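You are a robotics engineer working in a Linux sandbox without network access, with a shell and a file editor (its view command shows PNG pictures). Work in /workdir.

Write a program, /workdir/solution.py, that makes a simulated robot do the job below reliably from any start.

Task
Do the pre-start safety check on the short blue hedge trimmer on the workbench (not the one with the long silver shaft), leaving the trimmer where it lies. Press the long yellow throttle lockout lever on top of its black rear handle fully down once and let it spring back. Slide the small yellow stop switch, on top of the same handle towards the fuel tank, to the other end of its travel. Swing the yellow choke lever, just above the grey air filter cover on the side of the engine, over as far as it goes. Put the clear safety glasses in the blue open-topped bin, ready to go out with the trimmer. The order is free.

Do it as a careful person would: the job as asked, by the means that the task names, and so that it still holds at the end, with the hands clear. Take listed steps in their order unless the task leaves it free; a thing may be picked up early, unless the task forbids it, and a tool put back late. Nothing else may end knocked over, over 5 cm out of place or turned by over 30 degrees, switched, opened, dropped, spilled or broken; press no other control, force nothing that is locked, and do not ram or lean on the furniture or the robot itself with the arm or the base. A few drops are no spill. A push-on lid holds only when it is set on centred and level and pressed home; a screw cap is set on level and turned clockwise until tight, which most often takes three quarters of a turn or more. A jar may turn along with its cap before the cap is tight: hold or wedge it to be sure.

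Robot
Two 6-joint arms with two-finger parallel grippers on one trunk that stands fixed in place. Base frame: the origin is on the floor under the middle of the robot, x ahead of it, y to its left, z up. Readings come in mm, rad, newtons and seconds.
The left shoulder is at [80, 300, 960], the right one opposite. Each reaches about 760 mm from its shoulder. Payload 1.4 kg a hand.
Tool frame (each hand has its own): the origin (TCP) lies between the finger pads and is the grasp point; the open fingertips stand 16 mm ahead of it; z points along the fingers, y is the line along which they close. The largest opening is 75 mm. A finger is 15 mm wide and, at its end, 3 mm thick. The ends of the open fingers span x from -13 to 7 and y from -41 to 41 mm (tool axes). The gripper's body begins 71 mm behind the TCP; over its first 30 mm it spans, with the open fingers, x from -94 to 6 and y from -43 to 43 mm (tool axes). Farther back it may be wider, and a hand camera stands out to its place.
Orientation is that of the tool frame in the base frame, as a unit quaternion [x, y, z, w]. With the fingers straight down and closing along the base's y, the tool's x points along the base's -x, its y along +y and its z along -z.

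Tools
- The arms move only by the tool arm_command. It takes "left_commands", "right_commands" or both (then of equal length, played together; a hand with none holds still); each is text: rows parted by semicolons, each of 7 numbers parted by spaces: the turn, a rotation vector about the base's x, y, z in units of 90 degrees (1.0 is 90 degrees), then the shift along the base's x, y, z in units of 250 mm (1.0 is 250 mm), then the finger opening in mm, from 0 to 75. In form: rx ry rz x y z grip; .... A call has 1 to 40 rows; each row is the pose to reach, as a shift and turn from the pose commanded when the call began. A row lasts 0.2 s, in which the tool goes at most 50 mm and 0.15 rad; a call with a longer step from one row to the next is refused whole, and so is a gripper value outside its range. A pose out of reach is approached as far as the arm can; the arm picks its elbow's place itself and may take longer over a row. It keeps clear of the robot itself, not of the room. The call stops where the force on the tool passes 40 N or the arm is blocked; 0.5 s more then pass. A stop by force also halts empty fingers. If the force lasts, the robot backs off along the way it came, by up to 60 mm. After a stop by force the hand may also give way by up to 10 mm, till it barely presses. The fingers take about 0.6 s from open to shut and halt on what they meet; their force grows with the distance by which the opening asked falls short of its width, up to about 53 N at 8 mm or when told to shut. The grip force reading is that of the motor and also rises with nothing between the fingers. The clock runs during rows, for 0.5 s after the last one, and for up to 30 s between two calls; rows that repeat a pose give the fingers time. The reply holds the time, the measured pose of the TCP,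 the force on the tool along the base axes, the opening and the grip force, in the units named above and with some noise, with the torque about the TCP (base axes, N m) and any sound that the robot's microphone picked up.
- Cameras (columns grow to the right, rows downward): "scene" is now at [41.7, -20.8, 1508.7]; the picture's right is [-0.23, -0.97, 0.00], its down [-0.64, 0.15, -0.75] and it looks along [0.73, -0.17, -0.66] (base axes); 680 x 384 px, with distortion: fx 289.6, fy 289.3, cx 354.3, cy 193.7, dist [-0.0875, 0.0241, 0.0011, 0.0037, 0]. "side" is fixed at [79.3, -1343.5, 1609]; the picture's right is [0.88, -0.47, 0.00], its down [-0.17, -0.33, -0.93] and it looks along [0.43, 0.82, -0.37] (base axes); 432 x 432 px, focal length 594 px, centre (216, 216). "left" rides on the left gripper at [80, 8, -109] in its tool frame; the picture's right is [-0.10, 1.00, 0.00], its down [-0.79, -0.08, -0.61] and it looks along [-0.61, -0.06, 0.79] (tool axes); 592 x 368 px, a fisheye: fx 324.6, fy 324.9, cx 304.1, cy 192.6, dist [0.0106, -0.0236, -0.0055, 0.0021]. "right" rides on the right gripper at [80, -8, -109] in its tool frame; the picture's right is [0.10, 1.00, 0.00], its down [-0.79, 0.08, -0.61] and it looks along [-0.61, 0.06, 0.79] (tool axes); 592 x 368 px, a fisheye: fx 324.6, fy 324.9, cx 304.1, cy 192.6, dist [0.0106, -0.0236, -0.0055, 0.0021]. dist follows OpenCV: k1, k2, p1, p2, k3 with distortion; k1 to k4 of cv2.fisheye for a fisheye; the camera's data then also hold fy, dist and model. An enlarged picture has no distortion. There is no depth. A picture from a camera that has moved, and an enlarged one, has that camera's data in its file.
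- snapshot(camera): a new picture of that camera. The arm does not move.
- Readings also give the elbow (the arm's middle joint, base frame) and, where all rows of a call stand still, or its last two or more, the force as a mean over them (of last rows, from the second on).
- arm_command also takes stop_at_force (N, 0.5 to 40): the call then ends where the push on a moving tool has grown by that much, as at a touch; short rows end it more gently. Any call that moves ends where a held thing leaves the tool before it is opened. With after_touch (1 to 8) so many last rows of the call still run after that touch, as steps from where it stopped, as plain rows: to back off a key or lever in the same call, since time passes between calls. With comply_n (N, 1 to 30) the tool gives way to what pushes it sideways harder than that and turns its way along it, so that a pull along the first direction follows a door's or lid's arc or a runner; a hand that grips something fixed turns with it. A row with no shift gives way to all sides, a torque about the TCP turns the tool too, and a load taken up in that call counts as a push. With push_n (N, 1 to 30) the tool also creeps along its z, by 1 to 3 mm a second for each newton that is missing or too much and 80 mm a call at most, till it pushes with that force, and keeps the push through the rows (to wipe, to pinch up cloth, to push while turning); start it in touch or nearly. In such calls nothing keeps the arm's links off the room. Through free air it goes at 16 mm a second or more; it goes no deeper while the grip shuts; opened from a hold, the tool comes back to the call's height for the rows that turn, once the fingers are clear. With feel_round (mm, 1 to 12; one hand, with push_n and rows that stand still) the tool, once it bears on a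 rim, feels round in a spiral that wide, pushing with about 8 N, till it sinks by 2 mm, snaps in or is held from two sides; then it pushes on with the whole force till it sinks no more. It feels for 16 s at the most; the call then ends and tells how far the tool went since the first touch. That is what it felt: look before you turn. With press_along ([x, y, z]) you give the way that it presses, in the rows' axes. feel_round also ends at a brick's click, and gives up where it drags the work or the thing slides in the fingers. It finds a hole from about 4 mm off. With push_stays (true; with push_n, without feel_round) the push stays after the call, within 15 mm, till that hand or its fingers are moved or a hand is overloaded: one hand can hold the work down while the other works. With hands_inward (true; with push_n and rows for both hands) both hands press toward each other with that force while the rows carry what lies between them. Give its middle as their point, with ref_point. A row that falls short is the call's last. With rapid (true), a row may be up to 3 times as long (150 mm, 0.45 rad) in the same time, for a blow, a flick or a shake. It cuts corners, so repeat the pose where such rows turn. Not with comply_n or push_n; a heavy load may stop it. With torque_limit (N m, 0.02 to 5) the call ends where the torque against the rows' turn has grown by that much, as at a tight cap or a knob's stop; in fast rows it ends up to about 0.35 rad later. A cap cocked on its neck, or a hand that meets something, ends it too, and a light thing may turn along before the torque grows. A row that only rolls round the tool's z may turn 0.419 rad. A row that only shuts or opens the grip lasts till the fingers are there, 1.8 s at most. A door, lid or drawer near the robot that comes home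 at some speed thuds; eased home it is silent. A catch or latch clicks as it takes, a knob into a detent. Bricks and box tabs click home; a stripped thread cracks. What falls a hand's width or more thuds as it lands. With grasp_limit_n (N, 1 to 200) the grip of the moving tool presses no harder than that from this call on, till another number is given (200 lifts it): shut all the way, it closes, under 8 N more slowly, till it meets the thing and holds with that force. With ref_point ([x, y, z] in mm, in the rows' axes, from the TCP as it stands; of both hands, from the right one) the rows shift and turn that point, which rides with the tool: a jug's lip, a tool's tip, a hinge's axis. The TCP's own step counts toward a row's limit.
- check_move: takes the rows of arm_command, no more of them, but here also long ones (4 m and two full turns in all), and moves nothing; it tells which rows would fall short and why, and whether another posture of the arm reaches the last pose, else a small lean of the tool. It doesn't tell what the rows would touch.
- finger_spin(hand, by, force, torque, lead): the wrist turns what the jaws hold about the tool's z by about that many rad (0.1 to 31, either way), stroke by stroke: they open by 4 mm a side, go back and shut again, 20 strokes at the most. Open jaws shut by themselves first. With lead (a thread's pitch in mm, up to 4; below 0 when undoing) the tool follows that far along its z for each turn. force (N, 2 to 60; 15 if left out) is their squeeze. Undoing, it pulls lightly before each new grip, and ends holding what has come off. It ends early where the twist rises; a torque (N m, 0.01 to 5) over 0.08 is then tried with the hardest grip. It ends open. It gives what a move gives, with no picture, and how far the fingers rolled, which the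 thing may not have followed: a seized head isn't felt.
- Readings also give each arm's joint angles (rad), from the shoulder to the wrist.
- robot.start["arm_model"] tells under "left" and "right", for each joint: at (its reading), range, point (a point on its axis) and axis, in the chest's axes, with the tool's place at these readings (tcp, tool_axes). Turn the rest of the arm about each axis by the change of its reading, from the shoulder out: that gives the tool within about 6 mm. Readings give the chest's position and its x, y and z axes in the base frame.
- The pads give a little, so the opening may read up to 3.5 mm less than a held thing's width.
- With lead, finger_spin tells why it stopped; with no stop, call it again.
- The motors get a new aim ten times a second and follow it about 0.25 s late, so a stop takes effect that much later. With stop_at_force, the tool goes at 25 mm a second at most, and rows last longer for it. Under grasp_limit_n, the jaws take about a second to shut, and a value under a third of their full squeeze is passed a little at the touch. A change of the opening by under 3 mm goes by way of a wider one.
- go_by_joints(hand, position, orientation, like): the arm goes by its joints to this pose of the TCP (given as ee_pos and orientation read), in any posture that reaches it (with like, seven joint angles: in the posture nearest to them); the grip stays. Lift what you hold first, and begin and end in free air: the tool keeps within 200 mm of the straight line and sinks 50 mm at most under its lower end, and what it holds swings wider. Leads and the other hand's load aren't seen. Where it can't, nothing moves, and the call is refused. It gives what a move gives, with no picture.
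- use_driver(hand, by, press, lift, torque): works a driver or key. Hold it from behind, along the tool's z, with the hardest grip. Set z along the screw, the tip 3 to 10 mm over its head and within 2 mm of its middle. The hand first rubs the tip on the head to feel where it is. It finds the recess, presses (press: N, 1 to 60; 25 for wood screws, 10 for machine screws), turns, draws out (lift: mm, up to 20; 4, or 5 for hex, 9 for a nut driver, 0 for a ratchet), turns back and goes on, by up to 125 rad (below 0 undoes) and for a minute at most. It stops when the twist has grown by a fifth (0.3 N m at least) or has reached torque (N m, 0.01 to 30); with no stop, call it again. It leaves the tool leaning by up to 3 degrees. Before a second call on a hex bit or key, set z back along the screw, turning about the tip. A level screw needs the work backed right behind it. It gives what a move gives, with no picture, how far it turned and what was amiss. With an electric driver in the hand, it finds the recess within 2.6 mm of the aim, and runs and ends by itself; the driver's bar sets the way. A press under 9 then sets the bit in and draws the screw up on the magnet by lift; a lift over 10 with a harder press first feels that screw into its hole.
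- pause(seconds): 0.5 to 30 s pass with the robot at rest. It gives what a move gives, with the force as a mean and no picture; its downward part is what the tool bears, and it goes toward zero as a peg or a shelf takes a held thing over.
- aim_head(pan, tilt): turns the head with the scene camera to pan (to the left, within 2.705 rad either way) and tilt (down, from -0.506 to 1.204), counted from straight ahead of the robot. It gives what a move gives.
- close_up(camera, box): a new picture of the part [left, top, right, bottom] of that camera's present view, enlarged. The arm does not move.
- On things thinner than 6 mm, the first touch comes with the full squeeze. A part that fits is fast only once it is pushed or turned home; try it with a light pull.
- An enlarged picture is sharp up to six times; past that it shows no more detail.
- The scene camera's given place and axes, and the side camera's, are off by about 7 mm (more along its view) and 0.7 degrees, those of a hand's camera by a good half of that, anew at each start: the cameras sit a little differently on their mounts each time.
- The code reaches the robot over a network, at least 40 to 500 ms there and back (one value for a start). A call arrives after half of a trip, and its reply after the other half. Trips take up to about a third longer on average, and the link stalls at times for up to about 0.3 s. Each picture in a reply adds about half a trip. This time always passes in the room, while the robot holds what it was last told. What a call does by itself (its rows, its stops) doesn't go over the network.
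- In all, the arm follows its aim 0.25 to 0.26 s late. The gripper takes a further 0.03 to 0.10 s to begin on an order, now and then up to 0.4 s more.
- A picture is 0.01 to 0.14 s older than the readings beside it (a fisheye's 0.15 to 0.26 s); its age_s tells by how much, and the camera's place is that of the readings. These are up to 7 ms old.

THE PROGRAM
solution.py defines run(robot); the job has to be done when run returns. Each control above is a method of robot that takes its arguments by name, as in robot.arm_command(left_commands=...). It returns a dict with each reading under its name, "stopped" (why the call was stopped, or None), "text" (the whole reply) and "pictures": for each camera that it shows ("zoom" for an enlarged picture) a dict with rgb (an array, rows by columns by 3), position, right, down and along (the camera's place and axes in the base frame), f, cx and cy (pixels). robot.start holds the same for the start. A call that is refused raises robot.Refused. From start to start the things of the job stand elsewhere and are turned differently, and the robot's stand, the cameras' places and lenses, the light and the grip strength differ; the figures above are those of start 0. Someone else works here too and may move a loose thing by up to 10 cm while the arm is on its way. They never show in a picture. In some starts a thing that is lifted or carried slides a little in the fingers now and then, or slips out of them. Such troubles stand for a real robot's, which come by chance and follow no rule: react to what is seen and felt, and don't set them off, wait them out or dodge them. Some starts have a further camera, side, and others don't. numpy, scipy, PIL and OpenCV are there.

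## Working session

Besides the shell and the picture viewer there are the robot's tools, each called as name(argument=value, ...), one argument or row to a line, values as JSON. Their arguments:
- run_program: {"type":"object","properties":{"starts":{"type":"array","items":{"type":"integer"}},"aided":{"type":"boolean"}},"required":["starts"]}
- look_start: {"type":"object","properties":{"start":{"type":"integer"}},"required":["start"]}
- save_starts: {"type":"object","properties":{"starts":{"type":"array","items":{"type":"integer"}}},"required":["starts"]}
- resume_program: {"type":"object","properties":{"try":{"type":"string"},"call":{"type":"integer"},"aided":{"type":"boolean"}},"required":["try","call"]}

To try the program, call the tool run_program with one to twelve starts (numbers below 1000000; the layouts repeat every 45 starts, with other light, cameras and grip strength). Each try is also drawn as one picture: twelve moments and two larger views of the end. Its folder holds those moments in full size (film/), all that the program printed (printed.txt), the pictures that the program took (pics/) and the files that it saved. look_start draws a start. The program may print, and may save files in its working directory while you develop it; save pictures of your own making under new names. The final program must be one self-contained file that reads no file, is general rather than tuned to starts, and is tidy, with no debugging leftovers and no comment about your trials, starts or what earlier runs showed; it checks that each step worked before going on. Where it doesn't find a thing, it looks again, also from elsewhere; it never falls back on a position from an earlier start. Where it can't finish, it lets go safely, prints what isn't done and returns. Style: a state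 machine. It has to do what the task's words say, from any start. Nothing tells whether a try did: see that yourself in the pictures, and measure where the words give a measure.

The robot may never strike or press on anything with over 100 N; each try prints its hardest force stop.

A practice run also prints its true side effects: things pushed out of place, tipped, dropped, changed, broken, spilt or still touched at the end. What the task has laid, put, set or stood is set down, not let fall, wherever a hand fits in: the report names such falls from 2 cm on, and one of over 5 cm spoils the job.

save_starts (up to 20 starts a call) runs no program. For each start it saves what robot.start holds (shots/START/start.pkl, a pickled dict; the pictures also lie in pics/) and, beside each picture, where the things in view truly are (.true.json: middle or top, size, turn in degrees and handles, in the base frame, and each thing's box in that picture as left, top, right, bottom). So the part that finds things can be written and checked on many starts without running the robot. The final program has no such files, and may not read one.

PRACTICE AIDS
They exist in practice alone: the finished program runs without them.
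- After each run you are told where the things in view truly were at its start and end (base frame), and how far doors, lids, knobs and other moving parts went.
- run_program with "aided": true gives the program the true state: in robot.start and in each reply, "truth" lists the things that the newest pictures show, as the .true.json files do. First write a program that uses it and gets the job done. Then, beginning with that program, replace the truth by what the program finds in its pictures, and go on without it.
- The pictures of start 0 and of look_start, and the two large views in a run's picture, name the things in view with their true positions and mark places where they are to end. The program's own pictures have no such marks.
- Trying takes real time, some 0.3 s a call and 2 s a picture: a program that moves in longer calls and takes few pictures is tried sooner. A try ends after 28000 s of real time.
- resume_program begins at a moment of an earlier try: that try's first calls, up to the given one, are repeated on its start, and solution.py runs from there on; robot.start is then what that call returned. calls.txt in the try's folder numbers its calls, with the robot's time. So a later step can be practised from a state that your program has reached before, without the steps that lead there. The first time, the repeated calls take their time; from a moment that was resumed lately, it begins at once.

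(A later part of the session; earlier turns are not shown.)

```bash
cd /workdir/dev; cat src/38_plan.py src/39_controls.py src/90_dev.py
```

```text
# ---------------------------------------------------------------- planning the glasses' way
#
# A "room" is a list of (pose, boxes) to keep clear of. A "load" is the glasses' pose in the tool frame.

GROUND = vec([-2000, 2000, -2000, 2000, -500, 0])
BENCH = Pose(np.eye(3), BENCH_Z * UP), GROUND
EMPTY_GAP = 1.2
STAND_OFF = 70                  # how far back the hand first looks at the glasses
LIFTS = (12, 30, 55, 90, 130)   # the heights at which the way into the bin is checked for room
HOVERS = (195, 145, 95, 45)     # and those at which the hand stops on it to look
SLANTS = np.vstack([grid_of((0, -10, 10, -20, 20, -30, 30, -38, 38), [0]),    # how far the fingers may lean and twist
                    grid_of((0, -15, 15), (-25, 25))])                        # off the lens that they are to grip
GRIPS = {    # for each of the RESTS: where along the lens to grip, how far down the fingers, and how wide they open
    0: ((0, 16, 30, 41, 48), -6, 26), 180: ((28, 36, 44), -6, 26), 90: ((44, 50), 8, 64), -90: ((28, 36, 44), -4, 64)}


def clearance(room, centres, radii):
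    gaps = [(box_distance(place.local(centres), boxes) - radii).min(-1) for place, boxes in room]
    return np.nan_to_num(np.min(gaps, 0), nan=-100)


def shortfall(value, needed, liked):
    """A cost that is mild below what is liked and steep below what is needed."""
    return 0.6 * np.maximum(liked - value, 0) + 20 * np.maximum(needed - value, 0)


def rated_hands(edge, level, dip, depth, gap, between, outside):
    """The hand's poses, each at all SLANTS, that have these edges `depth` down the fingers, and their costs: the
    fingers should have room from the points that are to lie between them and from those that are to stay outside."""
    axes = level @ turn("z", SLANTS[:, 1]) @ turn("x", SLANTS[:, 0]) @ turn("y", 90 + dip)
    hands = Pose(axes, edge + 10 * axes[:, :1, :, 2] - axes @ vec((depth - 9) / 3, 0, depth + 10))
    between = hands.local(between)
    room = np.maximum(outside_fingers(between, gap), gap / 2 - np.abs(between[..., 1])).min(-1) - 2
    room = np.minimum(room, outside_fingers(hands.local(outside), gap).min(-1, initial=np.inf) - 3)
    return hands, 3 * shortfall(room, 3, 9) + 0.015 * norm(SLANTS) ** 2


@functools.cache
def grips(rest):
    """Ways to grip the glasses from above: across the upper edge of a standing lens, or by both edges of a lying one.

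    Returns the hand's poses in their frame and the costs. The fingers should not tip the glasses far back as they
    shut, which would prise the temples open on the bench."""
    places, depth, gap = GRIPS[rest]
    x, flip, dip = grid_of(np.unique(np.outer(places, [-1, 1])), (0, 180), range(30, 109, 6)).T[..., None]
    brow, standing = BROW[np.abs(BROW[:, 0] - x).argmin(1), None], rest % 180 == 0
    edge = brow[..., :3] + UP * ((lens_foot(x) - brow[..., 2]) * abs(rest) / 180)[..., None]
    level = turn("z", standing * bearing(brow[..., 3:])) @ turn("x", -rest) @ turn("z", flip)
    parts = (LENS, BEHIND_LENS) if standing else (np.vstack([LENS, BEHIND_LENS]), np.zeros((0, 3)))
    hands, costs = rated_hands(edge, level, dip, depth, gap, *parts)
    tipped = -elevation((hands @ hands[:, :1].inverse()).R[..., 1]) * (rest == 0)
    return hands, costs + 0.05 * np.abs(x) + 3 * np.maximum(tipped - 10, 0)


@functools.cache
def pinches():
    """As grips, for pinching the folded temples of upright glasses together where they cross."""
    flip, dip = grid_of((0, 180), range(30, 109, 6)).T[..., None]
    return rated_hands(TEMPLES_CROSS, turn("z", flip), dip, *GRIPS[0][1:], BEHIND_LENS, LENS)


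def held_off(hands, distance, up=UP):
    """The poses drawn back along the fingers and somewhat upwards, within the plane between them."""
    return hands.shifted(distance * apply(hands.R, unit(unit(up @ hands.R * [1, 0, 1]) - 1.5 * UP)))


def bench_edge(view, trimmer):
    """A frame on the bench's front edge, with x inwards: the innermost long line at which the light drops."""
    offset, yaw = grid_of(range(-420, -110, 4), span(20, 1)).T
    frames = Pose(turn("z", trimmer.yaw + yaw), trimmer(np.outer(offset, [1, 0, 0])))
    inner, outer = (view.project(frames(grid_of([x], range(-700, 300, 16), [0]))) for x in (6, -6))
    shade = np.log(view.rgb[..., 0] + 10)
    drop = (np.clip(sample(shade, inner) - sample(shade, outer), -0.3, 0.3) * view.shows(outer)).mean(1)
    note("edge", offset[np.flatnonzero(drop >= 0.85 * drop.max())[-1]], drop.max().round(2))  #DEV
    return frames[np.flatnonzero(drop >= 0.85 * drop.max())[-1]]


def free_spots(edge, room, glasses):
    """Other poses for the glasses on the bench, safely away from its edge and clear of the things on it."""
    inwards, along, yaw = grid_of(range(50, 230, 15), span(420, 30), range(0, 360, 15)).T
    middle, turns = glasses(GLASSES_MIDDLE) * [1, 1, 0] + BENCH_Z * UP, turn("z", yaw)
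    places = edge(np.c_[inwards, edge.local(middle)[1] + along, 0 * along])
    spots = Pose(turns @ glasses.R, places + turns @ (glasses.p - middle))
    points = spots(GLASSES[::2])
    return spots[(edge.local(points)[..., 0].min(1) > 10) & (clearance(room[1:], points, 0) > 30)]


def way_out(arm, room, edge, hand, load, margin):
    """The level shift that draws the gripped glasses out from under or beside things, till `margin` clear of them."""
    shifts = grid_of(span(2.4 * margin, 6), span(2.4 * margin, 6), [0])
    hands = hand.shifted(shifts)
    way = [arm.raised(hands, height) for height in LIFTS]
    load_gap = np.min([clearance(room[1:], pose(load(GLASSES)), 0) for pose in way], 0)
    hand_gap = np.min([clearance(room[1:], *arm.spheres(pose, 0)) for pose in way], 0)
    inwards = edge.local(hands(load(GLASSES_MIDDLE)))[:, 0]
    costs = (norm(shifts) + 3 * np.maximum(margin - load_gap, 0) + 2 * np.maximum(30 - inwards, 0)
             + shortfall(hand_gap, 5, 12) + shortfall(arm.ease(hands), 3, 9))
    note("way out", shifts[costs.argmin()], load_gap[len(shifts) // 2].round(), load_gap[costs.argmin()].round(), hand_gap[costs.argmin()].round(), inwards[costs.argmin()].round())  #DEV
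    return shifts[costs.argmin()]


class Transfer:
    """A plan to take the glasses to the bin, with the first of the arms.

    `grip` is the hand's pose in the glasses' frame and `release` that in the bin's frame. If the lens is hemmed in,
    the plan is only for `sliding` them into the open by the temples. If no grip at their present place suits the bin,
    `stage` is the hand's pose for setting them down at a handier one. Both may fall to either arm.
    Poses of the hand like those that were `tried` before are avoided."""

    def __init__(self, arms, room, glasses, bin_pose, spots, tried):
        self.arm, self.room, self.bin_pose, self.tried = arms[0], room, bin_pose, tried
        self.rng = np.random.default_rng(len(tried))
        self.rest = min(RESTS, key=lambda rest: norm(turn("x", rest)[2] - glasses.R[2]))
        self.gap, self.stage = GRIPS[self.rest][2], None
        picking, pinching = (np.array([self.grip_costs(arm, glasses, *table) for arm in arms])
                             for table in (grips(self.rest), pinches()))
        self.sliding = self.rest == 0 and pinching.min() + 50 < min(picking.min(), 300)
        note("pinch", self.sliding, round(min(picking.min(), 1e4)), round(min(pinching.min(), 1e4)))  #DEV
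        if self.sliding:
            mover, *chosen = np.unravel_index(pinching.argmin(), pinching.shape)
            self.arm, self.grip = arms[mover], pinches()[0][tuple(chosen)]
            self.load = self.grip.inverse()
            note("slide", self.arm.side, SLANTS[chosen[1]], chosen[0], self.arm.posture_at(glasses @ self.grip).round())  #DEV
        else:
            self.choose_grip(arms, spots, picking)

    def choose_grip(self, arms, spots, picking):
        """Chooses among the grips on the lens, given their costs for each arm."""
        self.starts = self.hands_in_bin()
        hands, little_slanted = grips(self.rest)[0], [table[:, :5] for table in grips(self.rest)]
        mover, (cost, chosen, self.release) = 0, self.best_release(picking[0].min(1))
        note("direct", round(min(cost, 1e4)), len(spots.p))  #DEV
        spots = spots[norm(spots.p - self.arm.base) < 640]
        if cost > 65 and len(spots.p):
            spots = spots[self.rng.permutation(len(spots.p))[:300]]
            setting = np.array([[self.grip_costs(arm, spot, *little_slanted) for spot in spots] for arm in arms])
            moving = picking.min(2)[:, None] + setting.min(3)    # by arm, spot and grip
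            regripping = moving.min((0, 2))[:, None] + setting[0].min(2)
            staged, second, _ = self.best_release(regripping.min(0))
            note("staged", round(min(staged, 1e4)))  #DEV
            if staged < cost - 5:
                cost, spot = staged, regripping[:, second].argmin()
                mover, chosen = np.unravel_index(moving[:, spot].argmin(), moving[:, spot].shape)
                self.arm, self.stage = arms[mover], spots[spot] @ hands[chosen, setting[mover, spot, chosen].argmin()]
                note("stage", self.arm.side, spots[spot](GLASSES_MIDDLE).round(), round(spots[spot].yaw), self.arm.posture_at(self.stage).round())  #DEV
        if cost > 600:
            raise Trouble("there is no way to take the glasses to the bin")
        self.grip, self.load = hands[chosen, picking[mover, chosen].argmin()], hands[chosen, 0].inverse()
        self.release_cost = cost - picking[mover, chosen].min()
        note("plan", self.rest, round(cost), round(picking[mover, chosen].min()), describe(self.arm, self.room, None, self.bin_pose, self.grip, self.load, self.release or self.grip))  #DEV

    def grip_costs(self, arm, glasses, hands, costs):
        """Adds to the costs of grips how tight it is to come there and to lift, and how poorly the glasses are seen."""
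        costs = np.where((costs < 50) & (arm.ease(glasses @ hands) > 0), costs, np.inf)
        near = np.isfinite(costs)
        if not near.any():
            return costs
        poses = glasses @ hands[near]
        way = [held_off(poses, distance) for distance in (0, 30, STAND_OFF)] + [arm.raised(poses, h) for h in (25, 55)]
        gap = np.min([clearance(self.room, *arm.spheres(pose, self.gap)) for pose in way], 0)
        eyes, lines = way[1](HAND_CAMERA), glasses(GLASSES_LINES)
        seen = arm.can_see(way[1].local(lines))
        for place, boxes in self.room:
            seen &= ~behind_boxes(place.local(eyes)[:, None], place.local(lines), boxes)
        costs[near] += (shortfall(gap, 5, 12) + shortfall(np.min([arm.ease(pose) for pose in way], 0), 3, 9)
                        + shortfall(arm.posture_at(poses)[:, 2], 38, 56) + shortfall(30 * seen.mean(1), 15, 27)
                        + shortfall(eyes[:, 2] - BENCH_Z, 40, 90)
                        + sum(40 * (norm(poses(HAND_CAMERA) - pose(HAND_CAMERA)) < 45) for pose in self.tried))
        return costs

    def hand_cost(self, hands):
        """How tight it is for the arm to come down to these poses in the bin; only at the end may it come close.

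        The fingers should be side by side there, or the glasses would stay lying on the lower one."""
        arm, poses = self.arm, self.bin_pose @ hands
        gaps = [clearance(self.room, *arm.spheres(arm.raised(poses, h), self.gap)) for h in (0, *LIFTS)]
        return (shortfall(gaps[0], 1, 3) + shortfall(np.min(gaps[1:], 0), 8, 16) + shortfall(arm.ease(poses), 5, 8)
                + shortfall(-np.abs(elevation(poses.R[..., 1])), -24, -10))

    def load_cost(self, hands, load):
        """Rates hands at these poses in the bin: the glasses should keep clear of the walls and lie as flat as can be.
        The more they stand on end, the longer before that pose they must touch the floor, so that they do not fall."""
        points = hands(load(GLASSES))
        low = points[..., 2].min(-1) - BIN_FLOOR
        propped = np.maximum(hands(load(GLASSES_MIDDLE))[..., 2] - GLASSES_MIDDLE[2] - BIN_FLOOR - low, 0)
        late = low + np.interp(propped, [8, 30], [-2, 12])
        fall = np.maximum(propped + np.maximum(low, 0) - 10, 0) * ramp(low, -12, 3)
        inside = (vec(70, 110) - np.abs(points[..., :2]).max(-2)).min(-1)
        return (0.6 * propped + 3 * fall + shortfall(late, -2, 0) + np.maximum(late, 0) + shortfall(inside, 5, 12)
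                + 0.5 * shortfall(elevation(hands.R @ load.R @ turn("x", self.rest)[2]), 5, 40))

    def hands_in_bin(self, count=80000):
        """A random choice of the poses that the hand can take in or just over the bin, and their costs."""
        arm, bin_pose = self.arm, self.bin_pose
        axes = turn("z", bearing(bin_pose.p - arm.base) - bin_pose.yaw)
        for axis, low, high in (("y", 90, 195), ("x", -55, 55), ("z", -110, 110)):
            axes = axes @ turn(axis, self.rng.uniform(low, high, count))
        hands = at_tip(axes, self.rng.uniform([-62, -110, 12], [62, 105, 135], (count, 3)))
        hands = hands[(arm.ease(bin_pose @ hands) > 4) & (np.abs(elevation(hands.R[..., 1])) < 26)][:9000]
        hands = hands[clearance(self.room, *arm.spheres(bin_pose @ hands, self.gap)) > 1][:2500]
        return hands, self.hand_cost(hands)

    def improved(self, hand, load, freedom=1.0):
        """Nudges the hand's pose in the bin towards the gentlest release; returns its cost and the pose."""
        for size in np.geomspace(freedom, 0.1, 12):
            noise = np.vstack([np.zeros(6), self.rng.normal(size=(120, 6)) * size])
            turns = Rotation.from_rotvec(0.15 * noise[:, :3]).as_matrix()
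            tries = at_tip(turns @ hand.R, hand(TIP) + 12 * noise[:, 3:])
            lifted = [self.arm.raised(self.bin_pose @ tries, height)(load(GLASSES)) for height in LIFTS]
            walls = np.min([clearance([(self.bin_pose, BIN_WALLS)], points, 2) for points in lifted], 0)
            costs = self.hand_cost(tries) + self.load_cost(tries, load) + shortfall(walls, 4, 14)
            hand = tries[costs.argmin()]
        return costs.min(), hand

    def best_release(self, grip_costs):
        """Chooses a grip together with a release; returns their cost, the grip's number and the release."""
        (hands, tightness), loads = self.starts, grips(self.rest)[0][:, 0].inverse()
        rough = {grip: tightness + self.load_cost(hands, loads[grip]) for grip in np.flatnonzero(grip_costs < 200)}
        plans = [(np.inf, 0, None)]
        for grip in sorted(rough, key=lambda grip: grip_costs[grip] + rough[grip].min())[:10] if len(tightness) else ():
            cost, release = self.improved(hands[rough[grip].argmin()], loads[grip])
            plans.append((grip_costs[grip] + cost, grip, release))
        return min(plans, key=lambda plan: plan[0])

    def adapt(self, room, bin_pose, freedom):
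        """Adapts the release to where the bin has been seen and to how the glasses sit in the fingers."""
        self.room, self.bin_pose = room, bin_pose
        cost, self.release = self.improved(self.release, self.load, freedom)
        note("replan", round(cost), describe(self.arm, room, None, bin_pose, self.load.inverse(), self.load, self.release))  #DEV
        if cost > 500:
            raise Trouble("the glasses cannot be set down gently in the bin")

    def renew(self, room, bin_pose):
        """Finds a release for the present grip after the bin has been moved."""
        self.room, self.bin_pose = room, bin_pose
        hands, tightness = self.hands_in_bin()
        starts = [self.release, *hands[np.argsort(tightness + self.load_cost(hands, self.load))[:3]]]
        cost, self.release = min((self.improved(hand, self.load) for hand in starts), key=lambda plan: plan[0])
        note("renew", round(cost), round(self.release_cost), describe(self.arm, room, None, bin_pose, self.load.inverse(), self.load, self.release))  #DEV
        if cost > max(self.release_cost + 15, 45):
            raise Trouble("the grip does not suit the bin at its new place")

    def over_bin(self, height):
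        return self.arm.raised(self.bin_pose @ self.release, height)


# ---------------------------------------------------------------- the ways to the controls
#
# A route lists poses of the hand in the trimmer's frame, each with the tolerance to which it is to
# be met; the first one is in free air. `skew` turns the hand away from square for an easier reach.

LEVER_GAP, SWITCH_GAP, CHOKE_GAP = 62, 42, 75
RIGHT_TIP, CHOKE_HEIGHT = TIP - [0, CHOKE_GAP / 2, 0], 144
HANDLE_GAP = 34    # with the fingers shut on the handle and the lever down


def lever_route(skew):
    """The open fingers go over and under the handle, behind the trigger, to squeeze the lever down."""
    up = vec(0, 0.326, 0.946)
    axes = rotation(np.radians(skew) * up) @ tool_axes(0, 0, 71)
    end = Pose(axes, vec(3, 151, 133.3) - 21.5 * up).backed(16)
    return [(end.backed(100), None), (end.backed(30), vec(3, 2, 2)), (end, vec(2, 2, 2))]


def switch_route(skew):
    """One finger comes down behind the switch and one before the handle's end, to draw the two together."""
    axes = tool_axes(skew, 12, 15)
    over = at_tip(axes, vec(3, 72, 152))
    return [(over.shifted(turn("z", skew) @ [-63, 0, 8]), None), (over, vec(2, 2, 2)),
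            (at_tip(axes, vec(3, 71.5, 139)), vec(2, 2, 1.5))]


def choke_route(skew):
    """The right finger alone slips in between the lever's end and the plug lead."""
    axes = tool_axes(skew + 3, 15)
    steps = [([-135, -144, 172], None), ([-97, -146, 154], vec(6, 3, 3)),
             ([-82, -147.3, 146.5], vec(3.5, 1, 1.5)), ([-65.5, -147.6, CHOKE_HEIGHT], vec(2, 2, 1.5))]
    return [(Pose(axes, tip - axes @ RIGHT_TIP), tolerance) for tip, tolerance in steps]


ROUTES = {"lever": (lever_route, (0, -8, 8, -16, 16)), "switch": (switch_route, (0, -8, 8, -16, 16)),
          "choke": (choke_route, (0, -6, 8, 16))}
import pickle  #DEV
LOG = []; LAST = {}; ARM = [None]  #DEV
def note(*a):  #DEV
    if __name__ == "sol": print(*a)  #DEV
    else:  #DEV
        with open("notes.txt", "a") as f: print(*a, file=f)  #DEV
def TRUE():  #DEV
    return {t["name"].split()[-2]: t.get("now") for t in LAST.get("truth", []) if t["name"].split()[-2] in ("lockout", "stop", "choke", "throttle")}  #DEV
def describe(arm, room, G, B, hand, load, rel):  #DEV
    pts = rel(load(GLASSES)); lean = np.degrees(norm(rotvec_of((hand @ load).R)))  #DEV
    return f"x={hand.p[0]:.0f} dip={np.degrees(np.arccos(abs(load.R[2, 0]))):.0f} fwd={load(GLASSES_MIDDLE)[0]:.0f} lean={lean:.0f} back={-elevation((hand @ load).R[:, 1]):.0f} q={G and arm.posture_at(G @ hand).round().astype(int).tolist()} -> fall={rel(load(GLASSES_MIDDLE))[2] - 28:.0f} low={pts[:, 2].min() - 3:.0f} tilt={np.degrees(np.arccos((rel @ load).R[2, 2])):.0f} roll={elevation(rel.R[:, 1]):.0f} clear={clearance(room, *arm.spheres(B @ rel, 26)):.0f} q={np.nan_to_num(arm.posture_at(B @ rel)).round().astype(int).tolist()}"  #DEV
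def log(thing, view, pose, text, found, **more):  #DEV
    arm = ARM[0] if view.fisheye else None; extra = ""  #DEV
    if arm and thing.pose is not None:  #DEV
        d = thing.pose.inverse() @ pose; tip = pose.local(arm.pose(TIP))  #DEV
        extra = f"j={norm(d(tip) - tip):.0f}/{np.degrees(norm(rotvec_of(d.R))):.0f} tip={tip.round().astype(int)} gap={arm.gap:.0f}"  #DEV
    else: extra = f"{pose.p.round().astype(int)} {pose.yaw:.0f}"  #DEV
    note(f" L{len(LOG)} {thing.name[0]} {text}{'' if found else ' LOST'} {extra}", *(TRUE().values() if thing.name == 'trimmer' else ()))  #DEV
    LOG.append(dict(name=thing.name, view={k: (cv2.imencode('.png', v.astype(np.uint8))[1] if k in ('rgb', 'blind') else v) for k, v in view.__dict__.items() if 'edges' not in k}, pose=(pose.R, pose.p), prior=thing.pose and (thing.pose.R, thing.pose.p), tool=arm and (arm.pose.R, arm.pose.p), gap=arm and arm.gap, states=dict(getattr(thing, 'states', {})), truth=LAST.get("truth"), found=found, **more))  #DEV
    if __name__ != "sol":  #DEV
        with open(f"log{(len(LOG) - 1) // 40}.pkl", "ab") as f: pickle.dump(LOG[-1], f)  #DEV
    LOG[-1] = None  #DEV
def GLASSES_TRUE(): return [(t["centre"], t.get("yaw"), t.get("tilt"), t.get("foot_top_z")) for t in LAST["truth"] if t["name"] in ("safety glasses", "parts bin")]  #DEV
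```

```bash
cd /workdir/dev; cat src/35_find.py src/15_fit.py
```

```text
# ---------------------------------------------------------------- finding and following things
#
# `search` finds a thing anew in a picture and has its camera check it closely; `track` follows it in
# a picture from a hand. Both tell whether they recognised it.

def grounded(view, pose, points):
    """The pose moved along the line of sight till the lowest of its points is on the bench."""
    ray = pose(points.mean(0)) - view.eye
    return pose.shifted(ray * (BENCH_Z - pose(points)[:, 2].min()) / ray[2])


class Trimmer:
    name, boxes = "trimmer", TRIMMER_BOXES

    def __init__(self):
        self.pose = None
        self.states = {"switch": 0.0, "choke": 0.0}

    @staticmethod
    def guess(view):
        places = grid_of(span(1000, 12), span(1000, 12), [BENCH_Z])
        places = places[(norm(places[:, :2]) < 1000) & (places[:, 0] > 200) & view.shows(view.project(places))]
        return search_bench(view, trimmer_marks(view, 2), Pose(np.eye(3), np.zeros(3)), places, span(60, 10), 12)[0]

    def search(self, view, camera):
        before, self.pose = self.pose, self.guess(view)
        close = camera.zoom(self.pose([0, 0, 100]), 600)
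        if not self.track(close, vec(0, 0, 100), 16, unsure=("switch", "choke")):
            self.pose = before
            return False
        self.states.update({name: self.state_of(close, name) for name in ("switch", "choke")})
        self.pose = grounded(close, self.pose, np.zeros((1, 3)))
        return True

    def track(self, view, target, reach=0, unsure=()):
        cues = trimmer_cues({name: state for name, state in self.states.items() if name not in unsure})
        pivot = self.pose(target)
        fits = [refine(view, self.pose, cues, reaches, pivot, slack)
                for reaches, slack in (((3, 2, 2), (2, 0.7)), ((7, 4, 2, 2), (4, 1.5)))]
        if reach:
            marks = trimmer_marks(view, 3 * view.pixels_per_mm(pivot))
            for depth in span(reach, 15):
                shifts = grid_of(span(reach, 4), span(reach, 4), [depth]) @ view.axes
                guess = best_match(view, marks, self.pose, shifts)[0]
                fits.append(refine(view, guess, cues, (8, 5, 3, 2), pivot, (15, 4 if reach > 20 else 1.5)))
        pose, agreeing = max(fits, key=lambda fit: fit[1][:, 6].sum())
        found = agreeing[:, 6].sum() > max(20, 0.55 * cues(view, pose, 4)[:, 6].sum())
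        log(self, view, pose, f"{agreeing[:, 6].sum():.0f}/{cues(view, pose, 4)[:, 6].sum():.0f}", found, target=target, reach=reach, unsure=unsure)  #DEV
        if found:
            self.pose = pose
        return found

    def hides(self, eye, points):
        """The share of the points that lie behind or inside the trimmer, seen from there."""
        return behind_boxes(self.pose.local(eye), self.pose.local(points), TRIMMER_BOXES).mean()

    def state_of(self, view, name):
        """The share of its travel at which the control covers the yellow in the picture best."""
        covered = functools.partial(self.covered, view, yellowness(view.rgb) - 0.2, name)
        note(f"   {name} {max(np.linspace(0, 1.2, 49), key=covered):.2f}", " ".join(f"{covered(s):.0f}" for s in np.linspace(0, 1.2, 7)))  #DEV
        return max(np.linspace(0, 1, 41), key=covered)

    def lever_is_up(self, view):
        note("  lever area", round(self.covered(view, yellowness(view.rgb), "lever", 0)))  #DEV
        return self.covered(view, yellowness(view.rgb), "lever", 0) > 65

    def covered(self, view, image, name, state):
        """The sum of the image over the part's silhouette, in square mm."""
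        corners = self.pose(part_corners(name, state))
        mask = view.silhouette(corners, PARTS[name][1]) * (1 - view.blind)
        return (mask * image).sum() / view.pixels_per_mm(corners[0]) ** 2


class Bin:
    name, boxes = "bin", BIN_BOXES

    def __init__(self):
        self.pose = None

    @staticmethod
    def fit(view, pose, reach, yaws):
        """Tries the bin round the pose and fits the likeliest placements. Returns the best one, how
        well it covers the blue and the share of its outline that is seen."""
        rate = bin_overlap(view, pose(BIN_MIDDLE), 190 + reach)
        guesses = [pose.turned(turn("z", yaw), pose.p).shifted(shift) for yaw in yaws
                   for shift in grid_of(span(reach, 20), span(reach, 20), [0])]
        fits = []
        for guess in [pose, *sorted(guesses, key=rate)[-5:]]:
            for reaches, slack in (((25, 14, 7), (15, 3)), ((10, 5, 3), (8, 1.5))):
                guess, agreeing = refine(view, guess, bin_cues, reaches, guess(BIN_MIDDLE), slack)
            fits.append((guess, rate(guess), share_seen(view, guess, bin_outline(view, guess)[0], agreeing)))
        return max(fits, key=lambda fit: fit[1] + 0.2 * fit[2] - 0.1 * np.tanh(norm(fit[0].p - pose.p) / 50))

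    def search(self, view, camera):
        """Takes a close look at each large blue patch within reach."""
        _, _, stats, middles = cv2.connectedComponentsWithStats((blueness(view.rgb) > 0.5).astype(np.uint8))
        for area, middle in sorted(zip(stats[1:, cv2.CC_STAT_AREA], middles[1:]), key=lambda patch: -patch[0]):
            place = view.on_level(middle, BENCH_Z + BIN_MIDDLE[2])[0]
            if area > 9000 * view.pixels_per_mm(place) ** 2 and norm(place[:2]) < 1200:
                close = camera.zoom(place, 560)
                pose, overlap, share = self.fit(close, Pose(np.eye(3), place - BIN_MIDDLE), 60, range(0, 360, 12))
                log(self, close, pose, f"{overlap:.2f}/{share:.2f}", overlap > 0.7 and share > 0.55)  #DEV
                if overlap > 0.7 and share > 0.55:
                    self.pose = grounded(close, pose, np.zeros((1, 3)))
                    return True
        return False

    @staticmethod
    def steadied(view, pose, before):
        """A fit to a few edges can drift: the pose nearest to the earlier one that matches the same edges."""
        cues = bin_cues(view, pose, 3)
        cues = cues[np.abs(misfit(view, pose, cues)) < 1.5]
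        near, agreeing = refine(view, before, lambda *_: cues, (40, 15, 6), before(BIN_MIDDLE), (8, 1.5))
        return near if len(agreeing) > 0.8 * len(cues) else pose

    def track(self, view, reach):
        pose, overlap, share = self.fit(view, self.pose, reach, span(reach / 4, 12))
        if reach <= 20:
            pose = self.steadied(view, pose, self.pose)
        found = overlap > 0.7 and share > (0.6 if reach > 20 else 0.45)
        log(self, view, pose, f"{overlap:.2f}/{share:.2f}", found, reach=reach)  #DEV
        if found:
            self.pose = pose
        return found

    def holds(self, point):
        return box_distance(self.pose.local(point), BIN_BLOCK) < 0

    def floor_seen(self, *eyes):
        """How much of the space just over the floor can be seen from these places."""
        return 1 - behind_boxes(self.pose.local(eyes)[:, None], BIN_INSIDE, BIN_WALLS).all(0).mean()

    def shows_glasses(self, view):
        """Whether thin white lines show against the blue of the floor."""
        pixels, scale = grid_of(*map(np.arange, view.size)), view.pixels_per_mm(self.pose.p)
        eye, rays = self.pose.local(view.eye), view.rays(pixels) @ self.pose.R
        ends = eye + rays * (eye[2] - 30) / np.maximum(-rays[:, 2:], 1e-3)
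        inside = (np.abs(ends[:, :2]) < [66, 108]).all(1) & view.shows(pixels)
        inside[inside] = ~behind_boxes(eye, ends[inside], BIN_WALLS + [-3, 3, -3, 3, 0, 3])
        white = (ridges(view, scale)[0] > 3) & (blueness(view.rgb) < 0.3)
        note("  pale", round(white.T.ravel()[inside].sum() / scale ** 2), round(self.floor_seen(view.eye), 2))  #DEV
        return white.T.ravel()[inside].sum() > 60 * scale ** 2


class Glasses:
    name, boxes = "glasses", vec([-73, 73, -21, 34, 0, 44])

    def __init__(self, trimmer):
        self.trimmer = trimmer
        self.forget()

    def forget(self):
        self.pose, self.likeness = None, 0.52

    @staticmethod
    def fit(view, guesses, shifts, yaws, slack):
        """Searches round each guess and fits the likeliest; returns the best pose and the share that agrees."""
        scale = np.median([view.pixels_per_mm(guess(GLASSES_MIDDLE)) for guess in guesses])
        images = ridges(view, scale)
        soft, sharp, fits = glasses_marks(images, 4 * scale), glasses_marks(images, 1.5 * scale), []
        matches = [best_match(view, soft, guess, shifts, yaws) for guess in guesses]
        for pose, _ in sorted(matches, key=lambda match: -match[1])[:8]:
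            nudges = grid_of(span(7, 1.4), span(7, 1.4), [0]) @ view.facing(pose.p)
            pose = best_match(view, sharp, pose, nudges, span(6, 2))[0]
            fits.append(fit_glasses(view, images, pose, pose(GLASSES_MIDDLE), slack))
        return max(fits, key=lambda fit: fit[1])

    def search(self, view, camera):
        places = grid_of(span(1100, 90), span(1100, 90), [BENCH_Z])
        places = places[(view.pixels_per_mm(places) > 0.6) & view.shows(view.project(places + GLASSES_MIDDLE), -30)]
        for rest in RESTS if len(places) else ():
            pose, share = self.fit(view, [resting(rest, place) for place in places],
                                   grid_of(span(45, 6), span(45, 6), [0]), range(0, 360, 8), (8, 2))
            log(self, view, pose, f"{share:.2f} rest {rest}", share > 0.45)  #DEV
            if share > 0.45 and self.confirm(camera, pose(GLASSES_MIDDLE)):
                return True
        return False

    def confirm(self, camera, place):
        """Takes a close look at the place, for the glasses lying in any way, and keeps the best match so far."""
        view = camera.zoom(place, 300)
        pose, share = self.fit(view, [resting(rest, place).turned(turn("z", yaw), place) for rest in RESTS
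                                      for yaw in range(0, 360, 30)],
                               grid_of(span(36, 4), span(36, 4), [0]), span(12, 6), (8, 3))
        log(self, view, pose, f"{share:.2f} up {pose.R[2].round(2)} hid {self.trimmer.hides(view.eye, pose(GLASSES)):.1f}", share > 0.63)  #DEV
        if self.trimmer.hides(view.eye, pose(GLASSES)) > 0.6:
            return False
        if share > self.likeness:
            self.pose, self.likeness = grounded(view, pose, GLASSES), share
        return share > 0.63

    def track(self, view, target, reach=0):
        """Fits them where they are expected, searches within the reach, and tries starts all round if that is poor."""
        images, axes = ridges(view, view.pixels_per_mm(self.pose.p)), view.facing(self.pose(GLASSES_MIDDLE))
        fits = [fit_glasses(view, images, self.pose, self.pose(target), (4, 2))]
        if reach:
            fits.append(self.fit(view, [self.pose.shifted(depth * axes[2]) for depth in span(reach, 10)],
                                 grid_of(span(reach, 3), span(reach, 3), [0]) @ axes, span(8, 4), (10, 4)))
        if max(share for _, share in fits) < 0.75:
            fits += [fit_glasses(view, images, self.pose.shifted(shift), self.pose(target), (4, 1.5))
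                     for shift in grid_of(span(14, 7), span(14, 7), [0]) @ axes]
        pose, share = max(fits, key=lambda fit: fit[1])
        log(self, view, pose, f"{share:.2f}", share > 0.55, target=target, reach=reach)  #DEV
        if share > 0.55:
            self.pose = pose
        return share > 0.55

    def track_held(self, view, tool):
        """Follows the glasses in the fingers; the farther they seem to have slid or swung, the plainer it must be."""
        def trust(fit):
            return fit[1] - np.interp(norm(fit[0](GLASSES) - self.pose(GLASSES)).max(), [8, 25], [0, 0.25])

        swung = [self.pose.turned(rotation(np.radians(angle) * tool.R[:, 1]), tool.p) for angle in span(70, 7)]
        slid = grid_of(span(18, 3), span(3, 3), span(18, 3)) @ tool.R.T
        near = fit_glasses(view, ridges(view, view.pixels_per_mm(self.pose.p)), self.pose, tool.p, (4, 2))
        best = max(near, self.fit(view, swung, slid, (0,), (8, 6)), key=trust)
        log(self, view, best[0], f"held {best[1]:.2f}/{trust(best):.2f}", trust(best) > 0.52)  #DEV
        if trust(best) > 0.52:
            self.pose = best[0]


# ---------------------------------------------------------------- fitting models to pictures
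#
# A "mark" is (image, points): the image is high where those points of a thing should show.
# A "cue" is a row [x, y, z, nu, nv, place, weight]: this point of the thing was seen at that
# place along the picture's direction (nu, nv).

def grid_of(*axes):
    return np.stack(np.meshgrid(*axes, indexing="ij"), -1).reshape(-1, len(axes))


def span(reach, step):
    return np.arange(-(reach // step), reach // step + 0.5) * step


def best_match(view, marks, pose, shifts, yaws=(0,)):
    """Tries the pose with every shift and yaw; returns the best one and its score (up to 1)."""
    best, top = pose, -np.inf
    for yaw in yaws:
        turned = Pose(turn("z", yaw) @ pose.R, pose.p)
        scores = 0
        for image, points in marks:
            pixels = view.project(turned(points) + shifts[:, None])
            scores += np.where(view.shows(pixels), sample(image, pixels), 0.2).mean(1) / len(marks)
        if scores.max() > top:
            best, top = turned.shifted(shifts[scores.argmax()]), scores.max()
    return best, top


def search_bench(view, marks, pose, shifts, yaws, step):
    """As best_match, then closing in on the best placement from a grid `step` mm wide."""
    pose, score = best_match(view, marks, pose, shifts, yaws)
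    for size in (step / 2, step / 5):
        shifts = grid_of(span(3 * size, size), span(3 * size, size), [0])
        pose, score = best_match(view, marks, pose, shifts, span(3, 1) * size / step * 5)
    return pose, score


def outline(view, pose, corners, spacing=2.5):
    """Points on the silhouette of a convex part, with their outward directions in the picture."""
    pixels = view.project(pose(corners))
    hull = cv2.convexHull(pixels.astype(np.float32), returnPoints=False).ravel()
    starts, ends = corners[hull], corners[np.roll(hull, -1)]
    lengths = norm(pixels[np.roll(hull, -1)] - pixels[hull]) / view.pixels_per_mm(pose(starts))
    along = np.arange(spacing / 2, lengths.sum(), spacing)
    side = np.searchsorted(np.cumsum(lengths), along)
    share = 1 - (np.cumsum(lengths)[side] - along) / lengths[side]
    points = starts[side] + (ends - starts)[side] * share[:, None]
    return points, across(view, pose, points, unit(ends - starts)[side])


def across(view, pose, points, tangents):
    step = unit(view.project(pose(points + tangents)) - view.project(pose(points)))
    return step[:, ::-1] * [1, -1]


def line_cues(view, pose, points, normals, respond, reach, swell=0.0, weight=0.5):
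    """Looks along each normal for the peak of `respond`, which rates profiles of the picture."""
    if not len(points):
        return np.zeros((0, 7))
    scale = view.pixels_per_mm(pose(points))
    centres = view.project(pose(points)) + normals * (swell * scale)[:, None]
    pitch = max(0.5, np.median(scale) / 4)
    steps = span(reach * np.median(scale) + 7 * pitch, pitch)
    pixels = centres[:, None] + steps[:, None] * normals[:, None]
    rating = respond(pixels) * view.shows(pixels)
    rating = (rating * np.exp(-0.4 * (steps / steps[-1]) ** 2))[:, 5:-5]
    peak = rating[:, 1:-1].argmax(1)
    before, at, after = (rating[np.arange(len(peak)), peak + i] for i in range(3))
    found = (at > 1) & (at >= np.maximum(before, after))
    offset = steps[6 + peak] + pitch * 0.5 * (before - after) / np.minimum(before - 2 * at + after, -1e-6)
    place = (view.project(pose(points)) * normals).sum(1) + offset
    return np.c_[points, normals, place, np.full(len(place), weight)][found]


def edge_rating(strength, presence):
    """Rates the steps on a profile where a colour ends."""
    def respond(pixels):
        level, there = sample(strength, pixels), sample(presence, pixels)
        drop = np.roll(level, 2, 1) - np.roll(level, -2, 1)
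        return drop * (np.roll(there, 5, 1) - np.roll(there, -5, 1) > 0.4)
    return respond


def disc_cues(view, pose, discs, reach):
    """Finds bright or dark discs [x, y, z, radius, sign] that face along the thing's -x."""
    shade, cues = np.log(view.rgb[..., 1] + 10), []
    for *centre, radius, sign in discs:
        if not view.shows(view.project(pose(centre)), 8) or unit(centre - pose.local(view.eye))[0] < 0.55:
            continue
        inner, outer = span(1.7 * radius, 1 / 3), span(1.7 * radius + reach + 0.7, 1 / 3)
        patch = grid_of([0], outer, outer).reshape(len(outer), len(outer), 3)
        patch = sample(shade, np.clip(view.project(pose(centre + patch)), 0, view.size - 1))
        disc = sign * np.clip(2 * (radius - np.hypot(inner, inner[:, None])), -1, 1)
        scores = cv2.matchTemplate(patch, disc.astype(np.float32), cv2.TM_CCOEFF_NORMED)
        peak = peak_of(scores)
        if peak is not None and scores.max() > 0.68:
            dz, dy = (peak - (len(scores) - 1) / 2) / 3
            u, v = view.project(pose(centre + vec(0, dy, dz)))
            cues += [[*centre, 1, 0, u, 2.5], [*centre, 0, 1, v, 2.5]]
    return np.reshape(cues, (-1, 7))


def share_seen(view, pose, points, agreeing, least=30):
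    return len(agreeing) / max(least, view.shows(view.project(pose(points))).sum())


def misfit(view, pose, cues):
    """How far each cue lies from the model, in mm."""
    points = pose(cues[:, :3])
    return ((view.project(points) * cues[:, 3:5]).sum(1) - cues[:, 5]) / view.pixels_per_mm(points)


def refine(view, pose, find_cues, reaches, pivot, slack):
    """Fits the pose to the picture, letting it go by about `slack` (mm, degrees) about the pivot.

    Returns the pose and the cues that agree with it."""
    spread = np.repeat([slack[0], np.radians(slack[1])], 3)

    def moved(change):
        return pose.turned(rotation(change[3:] * spread[3:]), pivot).shifted(change[:3] * spread[:3])

    change = np.zeros(6)
    for reach in reaches:
        cues = find_cues(view, moved(change), reach)
        if len(cues) < 6:
            return pose, cues[:0]
        for width in reach * vec(1, 0.5, 0.3, 0.25, 0.25):
            errors = misfit(view, moved(change), cues)
            slope = np.stack([misfit(view, moved(change + 0.01 * e), cues) - errors for e in np.eye(6)], 1) * 100
            weights = (cues[:, 6] / max(0.5, reach / 4)) ** 2 / (1 + (errors / width) ** 2) ** 2
            change -= np.linalg.solve(slope.T * weights @ slope + np.eye(6), slope.T * weights @ errors + change)
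    return moved(change), cues[np.abs(misfit(view, moved(change), cues)) < reaches[-1] / 2]
```

```bash
cd /workdir/dev; cat src/25_things.py; cat cal0.py; cat bs3.py
```

```text
# ---------------------------------------------------------------- the glasses
#
# Their frame: origin on the bench under the middle of the folded glasses, x along them, y towards
# the temples.

def curve(count, *knots):
    """Points along a smooth curve through the knots, each followed by its tangent."""
    spline, along = CubicSpline(np.linspace(0, 1, len(knots)), knots), np.linspace(0.02, 0.98, count)
    return np.c_[spline(along), unit(spline(along, 1))]


def mirrored(*knots):
    return np.vstack([vec(*knots[:0:-1]) * [-1, 1, 1], knots])


def lens_foot(x):
    return np.interp(np.abs(x), [0, 15, 35, 55, 68], [20, 2, 0, 6, 20])


BROW = curve(27, *mirrored([0, -18.9, 41.8], [26.6, -16.1, 41.9], [49, -5.4, 42], [68, 11.9, 42.1]))
NOSE = curve(7, *mirrored([0, -16.4, 26.1], [5.4, -16.2, 23.1], [10, -15.9, 13.3], [12.1, -15.5, 7]))
TEMPLES = np.vstack([curve(8, [-66, 28.7, 34.1], [-22, 30.6, 33.4]), curve(7, [62, 21.9, 33.9], [22, 23.2, 33.1])])
TEMPLE_ENDS = np.vstack([curve(12, [-19, 30.7, 33], [2, 30.8, 29.5], [24, 31.3, 20], [41, 32.2, 6.1]),
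                         curve(12, [19, 23.2, 33], [-2, 24.5, 29.5], [-24, 25.7, 20.3], [-41, 25.8, 6.8])])
WHITE_PARTS = np.vstack([BROW, NOSE, TEMPLES])
GLASSES_LINES = np.vstack([WHITE_PARTS, TEMPLE_ENDS])[:, :3]
LENS_FOOT = np.c_[BROW[::2, :2], lens_foot(BROW[::2, 0])]
LENS = np.vstack([BROW[:, :3], LENS_FOOT])
TEMPLES_CROSS = vec(0, 27.5, 35)
HINGES = vec([-72, -67.3, 7, 19.5, 23, 41], [67.3, 72, 7, 19.5, 23, 41])
BEHIND_LENS = np.vstack([TEMPLES[:, :3], TEMPLE_ENDS[:, :3], grid_of([-70, 70], [13, 19], [24, 32, 39]),
                         [[68, 22, 34], [-70, 28, 34]]])
GLASSES = np.vstack([BROW[::2, :3], LENS_FOOT, BEHIND_LENS[::2]])
GLASSES_MIDDLE = vec(0, 3, 25)
RESTS = (0, 90, -90, 180)    # turns about their length: upright, on the lens, on the temples, upside down


def resting(rest, place):
    """The pose in which the glasses lie on the bench that way, with their middle over the place."""
    axes = turn("x", rest)
    return Pose(axes, [*(place - axes @ GLASSES_MIDDLE)[:2], BENCH_Z - (GLASSES @ axes[2]).min()])


def ridges(view, scale):
    """How much each pixel looks like a thin white line and like a thin black one."""
    disc = cv2.getStructuringElement(cv2.MORPH_ELLIPSE, (2 * int(5 * scale + 1) + 1,) * 2)
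    white = cv2.morphologyEx(np.log(view.rgb.min(-1) + 10), cv2.MORPH_TOPHAT, disc)
    black = cv2.morphologyEx(np.log(view.rgb.max(-1) + 10), cv2.MORPH_BLACKHAT, disc)
    return 8 * blur(white, scale), 3 * blur(black, 1.3 * scale)


def glasses_marks(images, softness):
    white, black = (blur(cv2.dilate(ramp(image, 1, 3.5), np.ones((int(2 * softness) | 1,) * 2)), softness / 2)
                    for image in images)
    white, black = (image - blur(image, 5 * softness) for image in (white, black))
    return [(white, BROW[1::3, :3]), (white, TEMPLES[::2, :3]), (black, TEMPLE_ENDS[1::2, :3])]


def glasses_features(view, pose):
    """The white lines, black lines and hinge outlines that should show: points, and directions across them."""
    features = [(parts[:, :3], across(view, pose, parts[:, :3], parts[:, 3:])) for parts in (WHITE_PARTS, TEMPLE_ENDS)]
    for hinge in HINGES:
        corners = grid_of(*hinge.reshape(3, 2))
        if view.pixels_per_mm(pose(corners[0])) > 1.8:
            features.append(outline(view, pose, corners, 3))
    eye = pose.local(view.eye)
    showing = [~behind_boxes(eye, points + 7 * unit(eye - points), HINGES) for points, _ in features]
    return [(points[shown], normals[shown]) for (points, normals), shown in zip(features, showing)]


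def fit_glasses(view, images, pose, pivot, slack):
    """As refine, for the glasses; returns the pose and the share of their features that is seen."""
    ratings = [functools.partial(sample, image) for image in images] + [view.white_edges] * 2

    def cues(view, pose, reach):
        return np.vstack([line_cues(view, pose, *feature, rating, reach, weight=1)
                          for feature, rating in zip(glasses_features(view, pose), ratings)])

    pose, agreeing = refine(view, pose, cues, (7, 4, 2.5, 2), pivot, slack)
    return pose, share_seen(view, pose, np.vstack([points for points, _ in glasses_features(view, pose)]), agreeing, 45)


# ---------------------------------------------------------------- the bin
#
# Its frame: origin on the bench under its middle, y away from its low end.

def bin_edges(x, front, back, top, low, corner):
    """Points along the bin's outer edges: place, tangent and the radius of the rounding there."""
    a, b, c = x - corner, front + corner, back - corner
    edges = [([-a, y, z], [a, y, z], 0) for y, height in ((back, top), (front, low)) for z in (0, height)]
    for side in (-1, 1):
        edges += [([side * x, b, z], [side * x, c, z], 0) for z in (0, top)]
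        edges += [([side * a, y, 0], [side * a, y, top], corner) for y in (b, c)]
    return vec(*[[*point, *unit(np.subtract(end, start)), radius] for start, end, radius in edges
                 for point in np.linspace(start, end, 12)[1:-1]])


BIN_EDGES = bin_edges(73.6, -117, 117, 123.8, 64.5, 6)
BIN_FLOOR = 3.0
BIN_WALLS = vec([-74, -70, -117, 117, 0, 124], [70, 74, -117, 117, 0, 124], [-74, 74, 113, 117, 0, 124],
                [-74, 74, -117, -113, 0, 65], [-74, -63, -117, -113, 0, 124], [63, 74, -117, -113, 0, 124],
                [-74, 74, 106, 117, 98, 118])
BIN_BOXES = np.vstack([BIN_WALLS, [-74, 74, -117, 117, 0, BIN_FLOOR]])
BIN_BLOCK = vec([-75, 75, -118, 118, 0, 125])
BIN_LABEL = vec([-53, 53, -119, -117, 29, 54])
BIN_MIDDLE = vec(0, 0, 62)
BIN_INSIDE = grid_of(span(50, 25), span(90, 30), [25])


def bin_overlap(view, middle, radius):
    """A function that rates poses of the bin by how well it would cover the blue seen round `middle`."""
    points = grid_of(span(radius, 10), span(radius, 10), [0]) @ view.facing(middle)
    points = middle + points[(norm(points) < radius) & view.shows(view.project(middle + points))]
    blue, cool = (sample(image(view.rgb), view.project(points)) for image in (blueness, coolness))

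    def rate(pose):
        eye, ends = pose.local(view.eye), pose.local(view.eye + 4 * (points - view.eye))
        label = behind_boxes(eye, ends, BIN_LABEL) & (eye[1] < BIN_LABEL[0, 2])
        covered = behind_boxes(eye, ends, BIN_BOXES) & ~label
        return blue[covered].sum() / (blue.sum() + (1 - cool[covered]).sum() + 1)
    return rate


def bin_outline(view, pose):
    """The points of the bin's edges that show against the room, and their outward directions there."""
    eye, (points, tangents, radii) = pose.local(view.eye), np.split(BIN_EDGES, [3, 6], 1)
    aside = unit(np.cross(tangents, points - eye))
    left, right = (behind_boxes(eye, eye + 4 * (points + side * aside * (radii + 6) - eye), BIN_BOXES)
                   for side in (-1, 1))
    outward = aside * np.where(left, 1, -1)[:, None]
    return (points + outward * radii)[left != right], outward[left != right]


def bin_cues(view, pose, reach):
    points, outward = bin_outline(view, pose)
    normals = unit(view.project(pose(points + outward)) - view.project(pose(points)))
    return line_cues(view, pose, points, normals, view.bin_edges, reach, weight=1)
import pickle,glob,os,numpy as np
from sol import *
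import truth as tr
class Rb: pass
r=Rb(); r.start=tr.start(24); A=Arm(r,'right'); AL=Arm(r,'left')
def eps(pose,off):
    q=np.r_[0,0,0,0,A.posture_at(pose)[4:]]
    return A.forward(q)[0].inverse()@A.forward(q+off)[0]
def calib(T,true):
    d=A.posture_at(Pose(true.R,T(WRIST)-true.R@WRIST))-A.posture_at(T)
    off=np.r_[0,0,0,d[1:4].sum(),d[4:]]
    return off,true.p-(T@eps(T,off)).p
def fix(T,c): return (T@eps(T,c[0])).shifted(c[1])
CAL={}; GL={}
if __name__=='__main__':
  for d in sorted(glob.glob('/workdir/runs/0[2-9]*_start*')):
    L=[]
    for f in sorted(glob.glob(d+'/log*.pkl')):
        with open(f,'rb') as h:
            try:
                while 1: L.append(pickle.load(h))
            except Exception: pass
    if not L or isinstance(L[0],list) or 'name' not in L[0]: continue
    seen=None; run=os.path.basename(d)
    for e in L:
        if e['name']=='glasses' and e.get('reach')==24 and e['found'] and e['tool']: GL.setdefault(run,[]).append((e['tool'],e['prior'],e['pose']))
        if e['name']!='trimmer' or not e['found']: continue
        if not e['view']['fisheye']:
            v=View.__new__(View); v.__dict__.update(e['view']); P=grounded(v,Pose(*e['pose']),np.zeros((1,3))); seen=Pose(turn('z',P.yaw),P.p); raw=P
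        elif e.get('reach')==45 and seen is not None:
            T=Pose(*e['tool']); q=A.posture_at(T); ql=AL.posture_at(T)
            if abs(q[4])<abs(ql[4]) and run not in CAL:
                m=vec(0,0,100); S=Pose(seen.R,raw(m)-seen.R@m)
                CAL[run]=calib(T,S@Pose(*e['pose']).inverse()@T)
  pickle.dump((CAL,GL),open('cal.pkl','wb'))
  np.set_printoptions(precision=1,suppress=True)
  X=np.array([np.r_[c[0][3:],c[1]] for c in CAL.values()]); print(len(X),X.mean(0),X.std(0),np.abs(X).max(0))
  E=[]
  for run in CAL:
    for T,P0,P in GL.get(run,[]):
        T,P0,P=Pose(*T),Pose(*P0),Pose(*P); Q=fix(T,CAL[run])@T.inverse()@P
        E.append([np.r_[x(GLASSES_MIDDLE)-P0(GLASSES_MIDDLE),np.degrees(rotvec_of(x.R@P0.R.T))] for x in (P,Q)])
  E=np.array(E); print('glasses',len(E)); print(np.median(E,0)); print(np.percentile(np.abs(E),[50,90],axis=0))
  SEQ=pickle.load(open('bs.pkl','rb')); E=[]
  for s in SEQ:
    if s['run'] not in CAL: continue
    for e in s['views']:
        if not e['truth']: continue
        t=e['truth'][0]; B=Pose(turn('z',t['yaw']),[*t['centre'][:2],920.]); true=B.local(np.array(e['truth'][1]['centre'],float)); T=Pose(*e['tool']); S=Pose(*s['seen'])
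        if norm((B.p-S.p)[:2])<30: E.append([B.R@(S.local((X@Pose(*e['G']))(vec(0,0,21)))-true) for X in (T,fix(T,CAL[s['run']]))])
  E=np.array(E); print('bin',len(E)); print(E.mean(0)); print(E.std(0)); print(np.percentile(norm(E),[50,90,100],axis=0))
import bs1
from bs1 import *
import cal0,copy
CAL,GL=pickle.load(open('cal.pkl','rb'))
def calfor(run):
    if run in CAL: return CAL[run]
    for T,P0,P in GL.get(run,[])[::-1]:
        T,P0,P=Pose(*T),Pose(*P0),Pose(*P)
        if P0.R[2,2]>0.9 and T.p[1]<150:
            R=turn('z',P0.yaw); S=Pose(R,P0(GLASSES_MIDDLE)-R@GLASSES_MIDDLE); return cal0.calib(T,S@P.inverse()@T)
def track(view,before,slack,last,pen):
    pivot=view.eye
    rate=bin_overlap(view,before(BIN_MIDDLE),230)
    guesses=[before.shifted(s) for s in slack[0]*grid_of(span(3,1),span(3,1),span(1,1))]
    fits=[]
    for guess in [before,*sorted(guesses,key=rate)[-3:]]:
        for reaches in ((20,12,7),(10,5,3)):
            guess=refine(view,guess,bin_cues,reaches,pivot,(10,1))[0]
        cues=bin_cues(view,guess,3); cues=cues[np.abs(misfit(view,guess,cues))<1.5]
        pose,agree=refine(view,before,lambda *_:cues,(40,15,last),pivot,slack)
        cues=bin_cues(view,pose,4); agree=cues[np.abs(misfit(view,pose,cues))<2]
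        d=pose@before.inverse(); m=(norm(d(pivot)-pivot)/slack[0])**2+(np.degrees(norm(rotvec_of(d.R)))/slack[1])**2
        fits.append((pose,rate(pose),share_seen(view,pose,bin_outline(view,pose)[0],agree),m))
    return max(fits,key=lambda f:f[1]+0.2*f[2]-pen*f[3]/4)
def replay(a):
    k,V=a; s=SEQ[k]; seen=Pose(*s['seen']); seen=Pose(turn('z',seen.yaw),seen.p); P=seen; out=[]; lastT=None; c=calfor(s['run'])
    if c is None: return out
    for e in s['views']:
        T0=Pose(*e['tool']); T=cal0.fix(T0,c); D=T@T0.inverse(); g=(T@Pose(*e['G']))(vec(0,0,21)); prior=P
        v=dec(e['view']); v.eye=D(v.eye); v.axes=v.axes@D.R.T
        slack=V['first'] if lastT is None else V['rest']
        Q,*info=track(v,P,slack,V['last'],V['pen']); found=info[0]>0.7 and info[1]>V['share'] and info[2]<V['m']
        if found: P=Q; lastT=T
        row=dict(run=s['run'],i=e['i'],found=found,info=info,z=seen.local(g)[2],jump=norm(P.local(g)-prior.local(g)),est=P.local(g),first=e['reach']>20,pose=((D.inverse()@P).R,(D.inverse()@P).p))
        if e['truth'] and e['truth'][0]['tilt']==0:
            B=tp(e['truth'][0]); true=B.local(np.array(e['truth'][1]['centre'],float)); row.update(before=prior.local(g)-true,after=P.local(g)-true,moved=norm((B.p-seen.p)[:2]),head=seen.local(g)-true)
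        out.append(row)
    return out
bs1.replay=replay
V0=dict(first=(10,1.2),rest=(5,0.8),last=6,pen=0.02,share=0.45,m=40)
if __name__=='__main__':
    for V in (V0,dict(V0,first=(10,0.8),rest=(5,0.5)),dict(V0,last=4,share=0.35),dict(V0,rest=(7,0.8),pen=0.01)): report(V)
```

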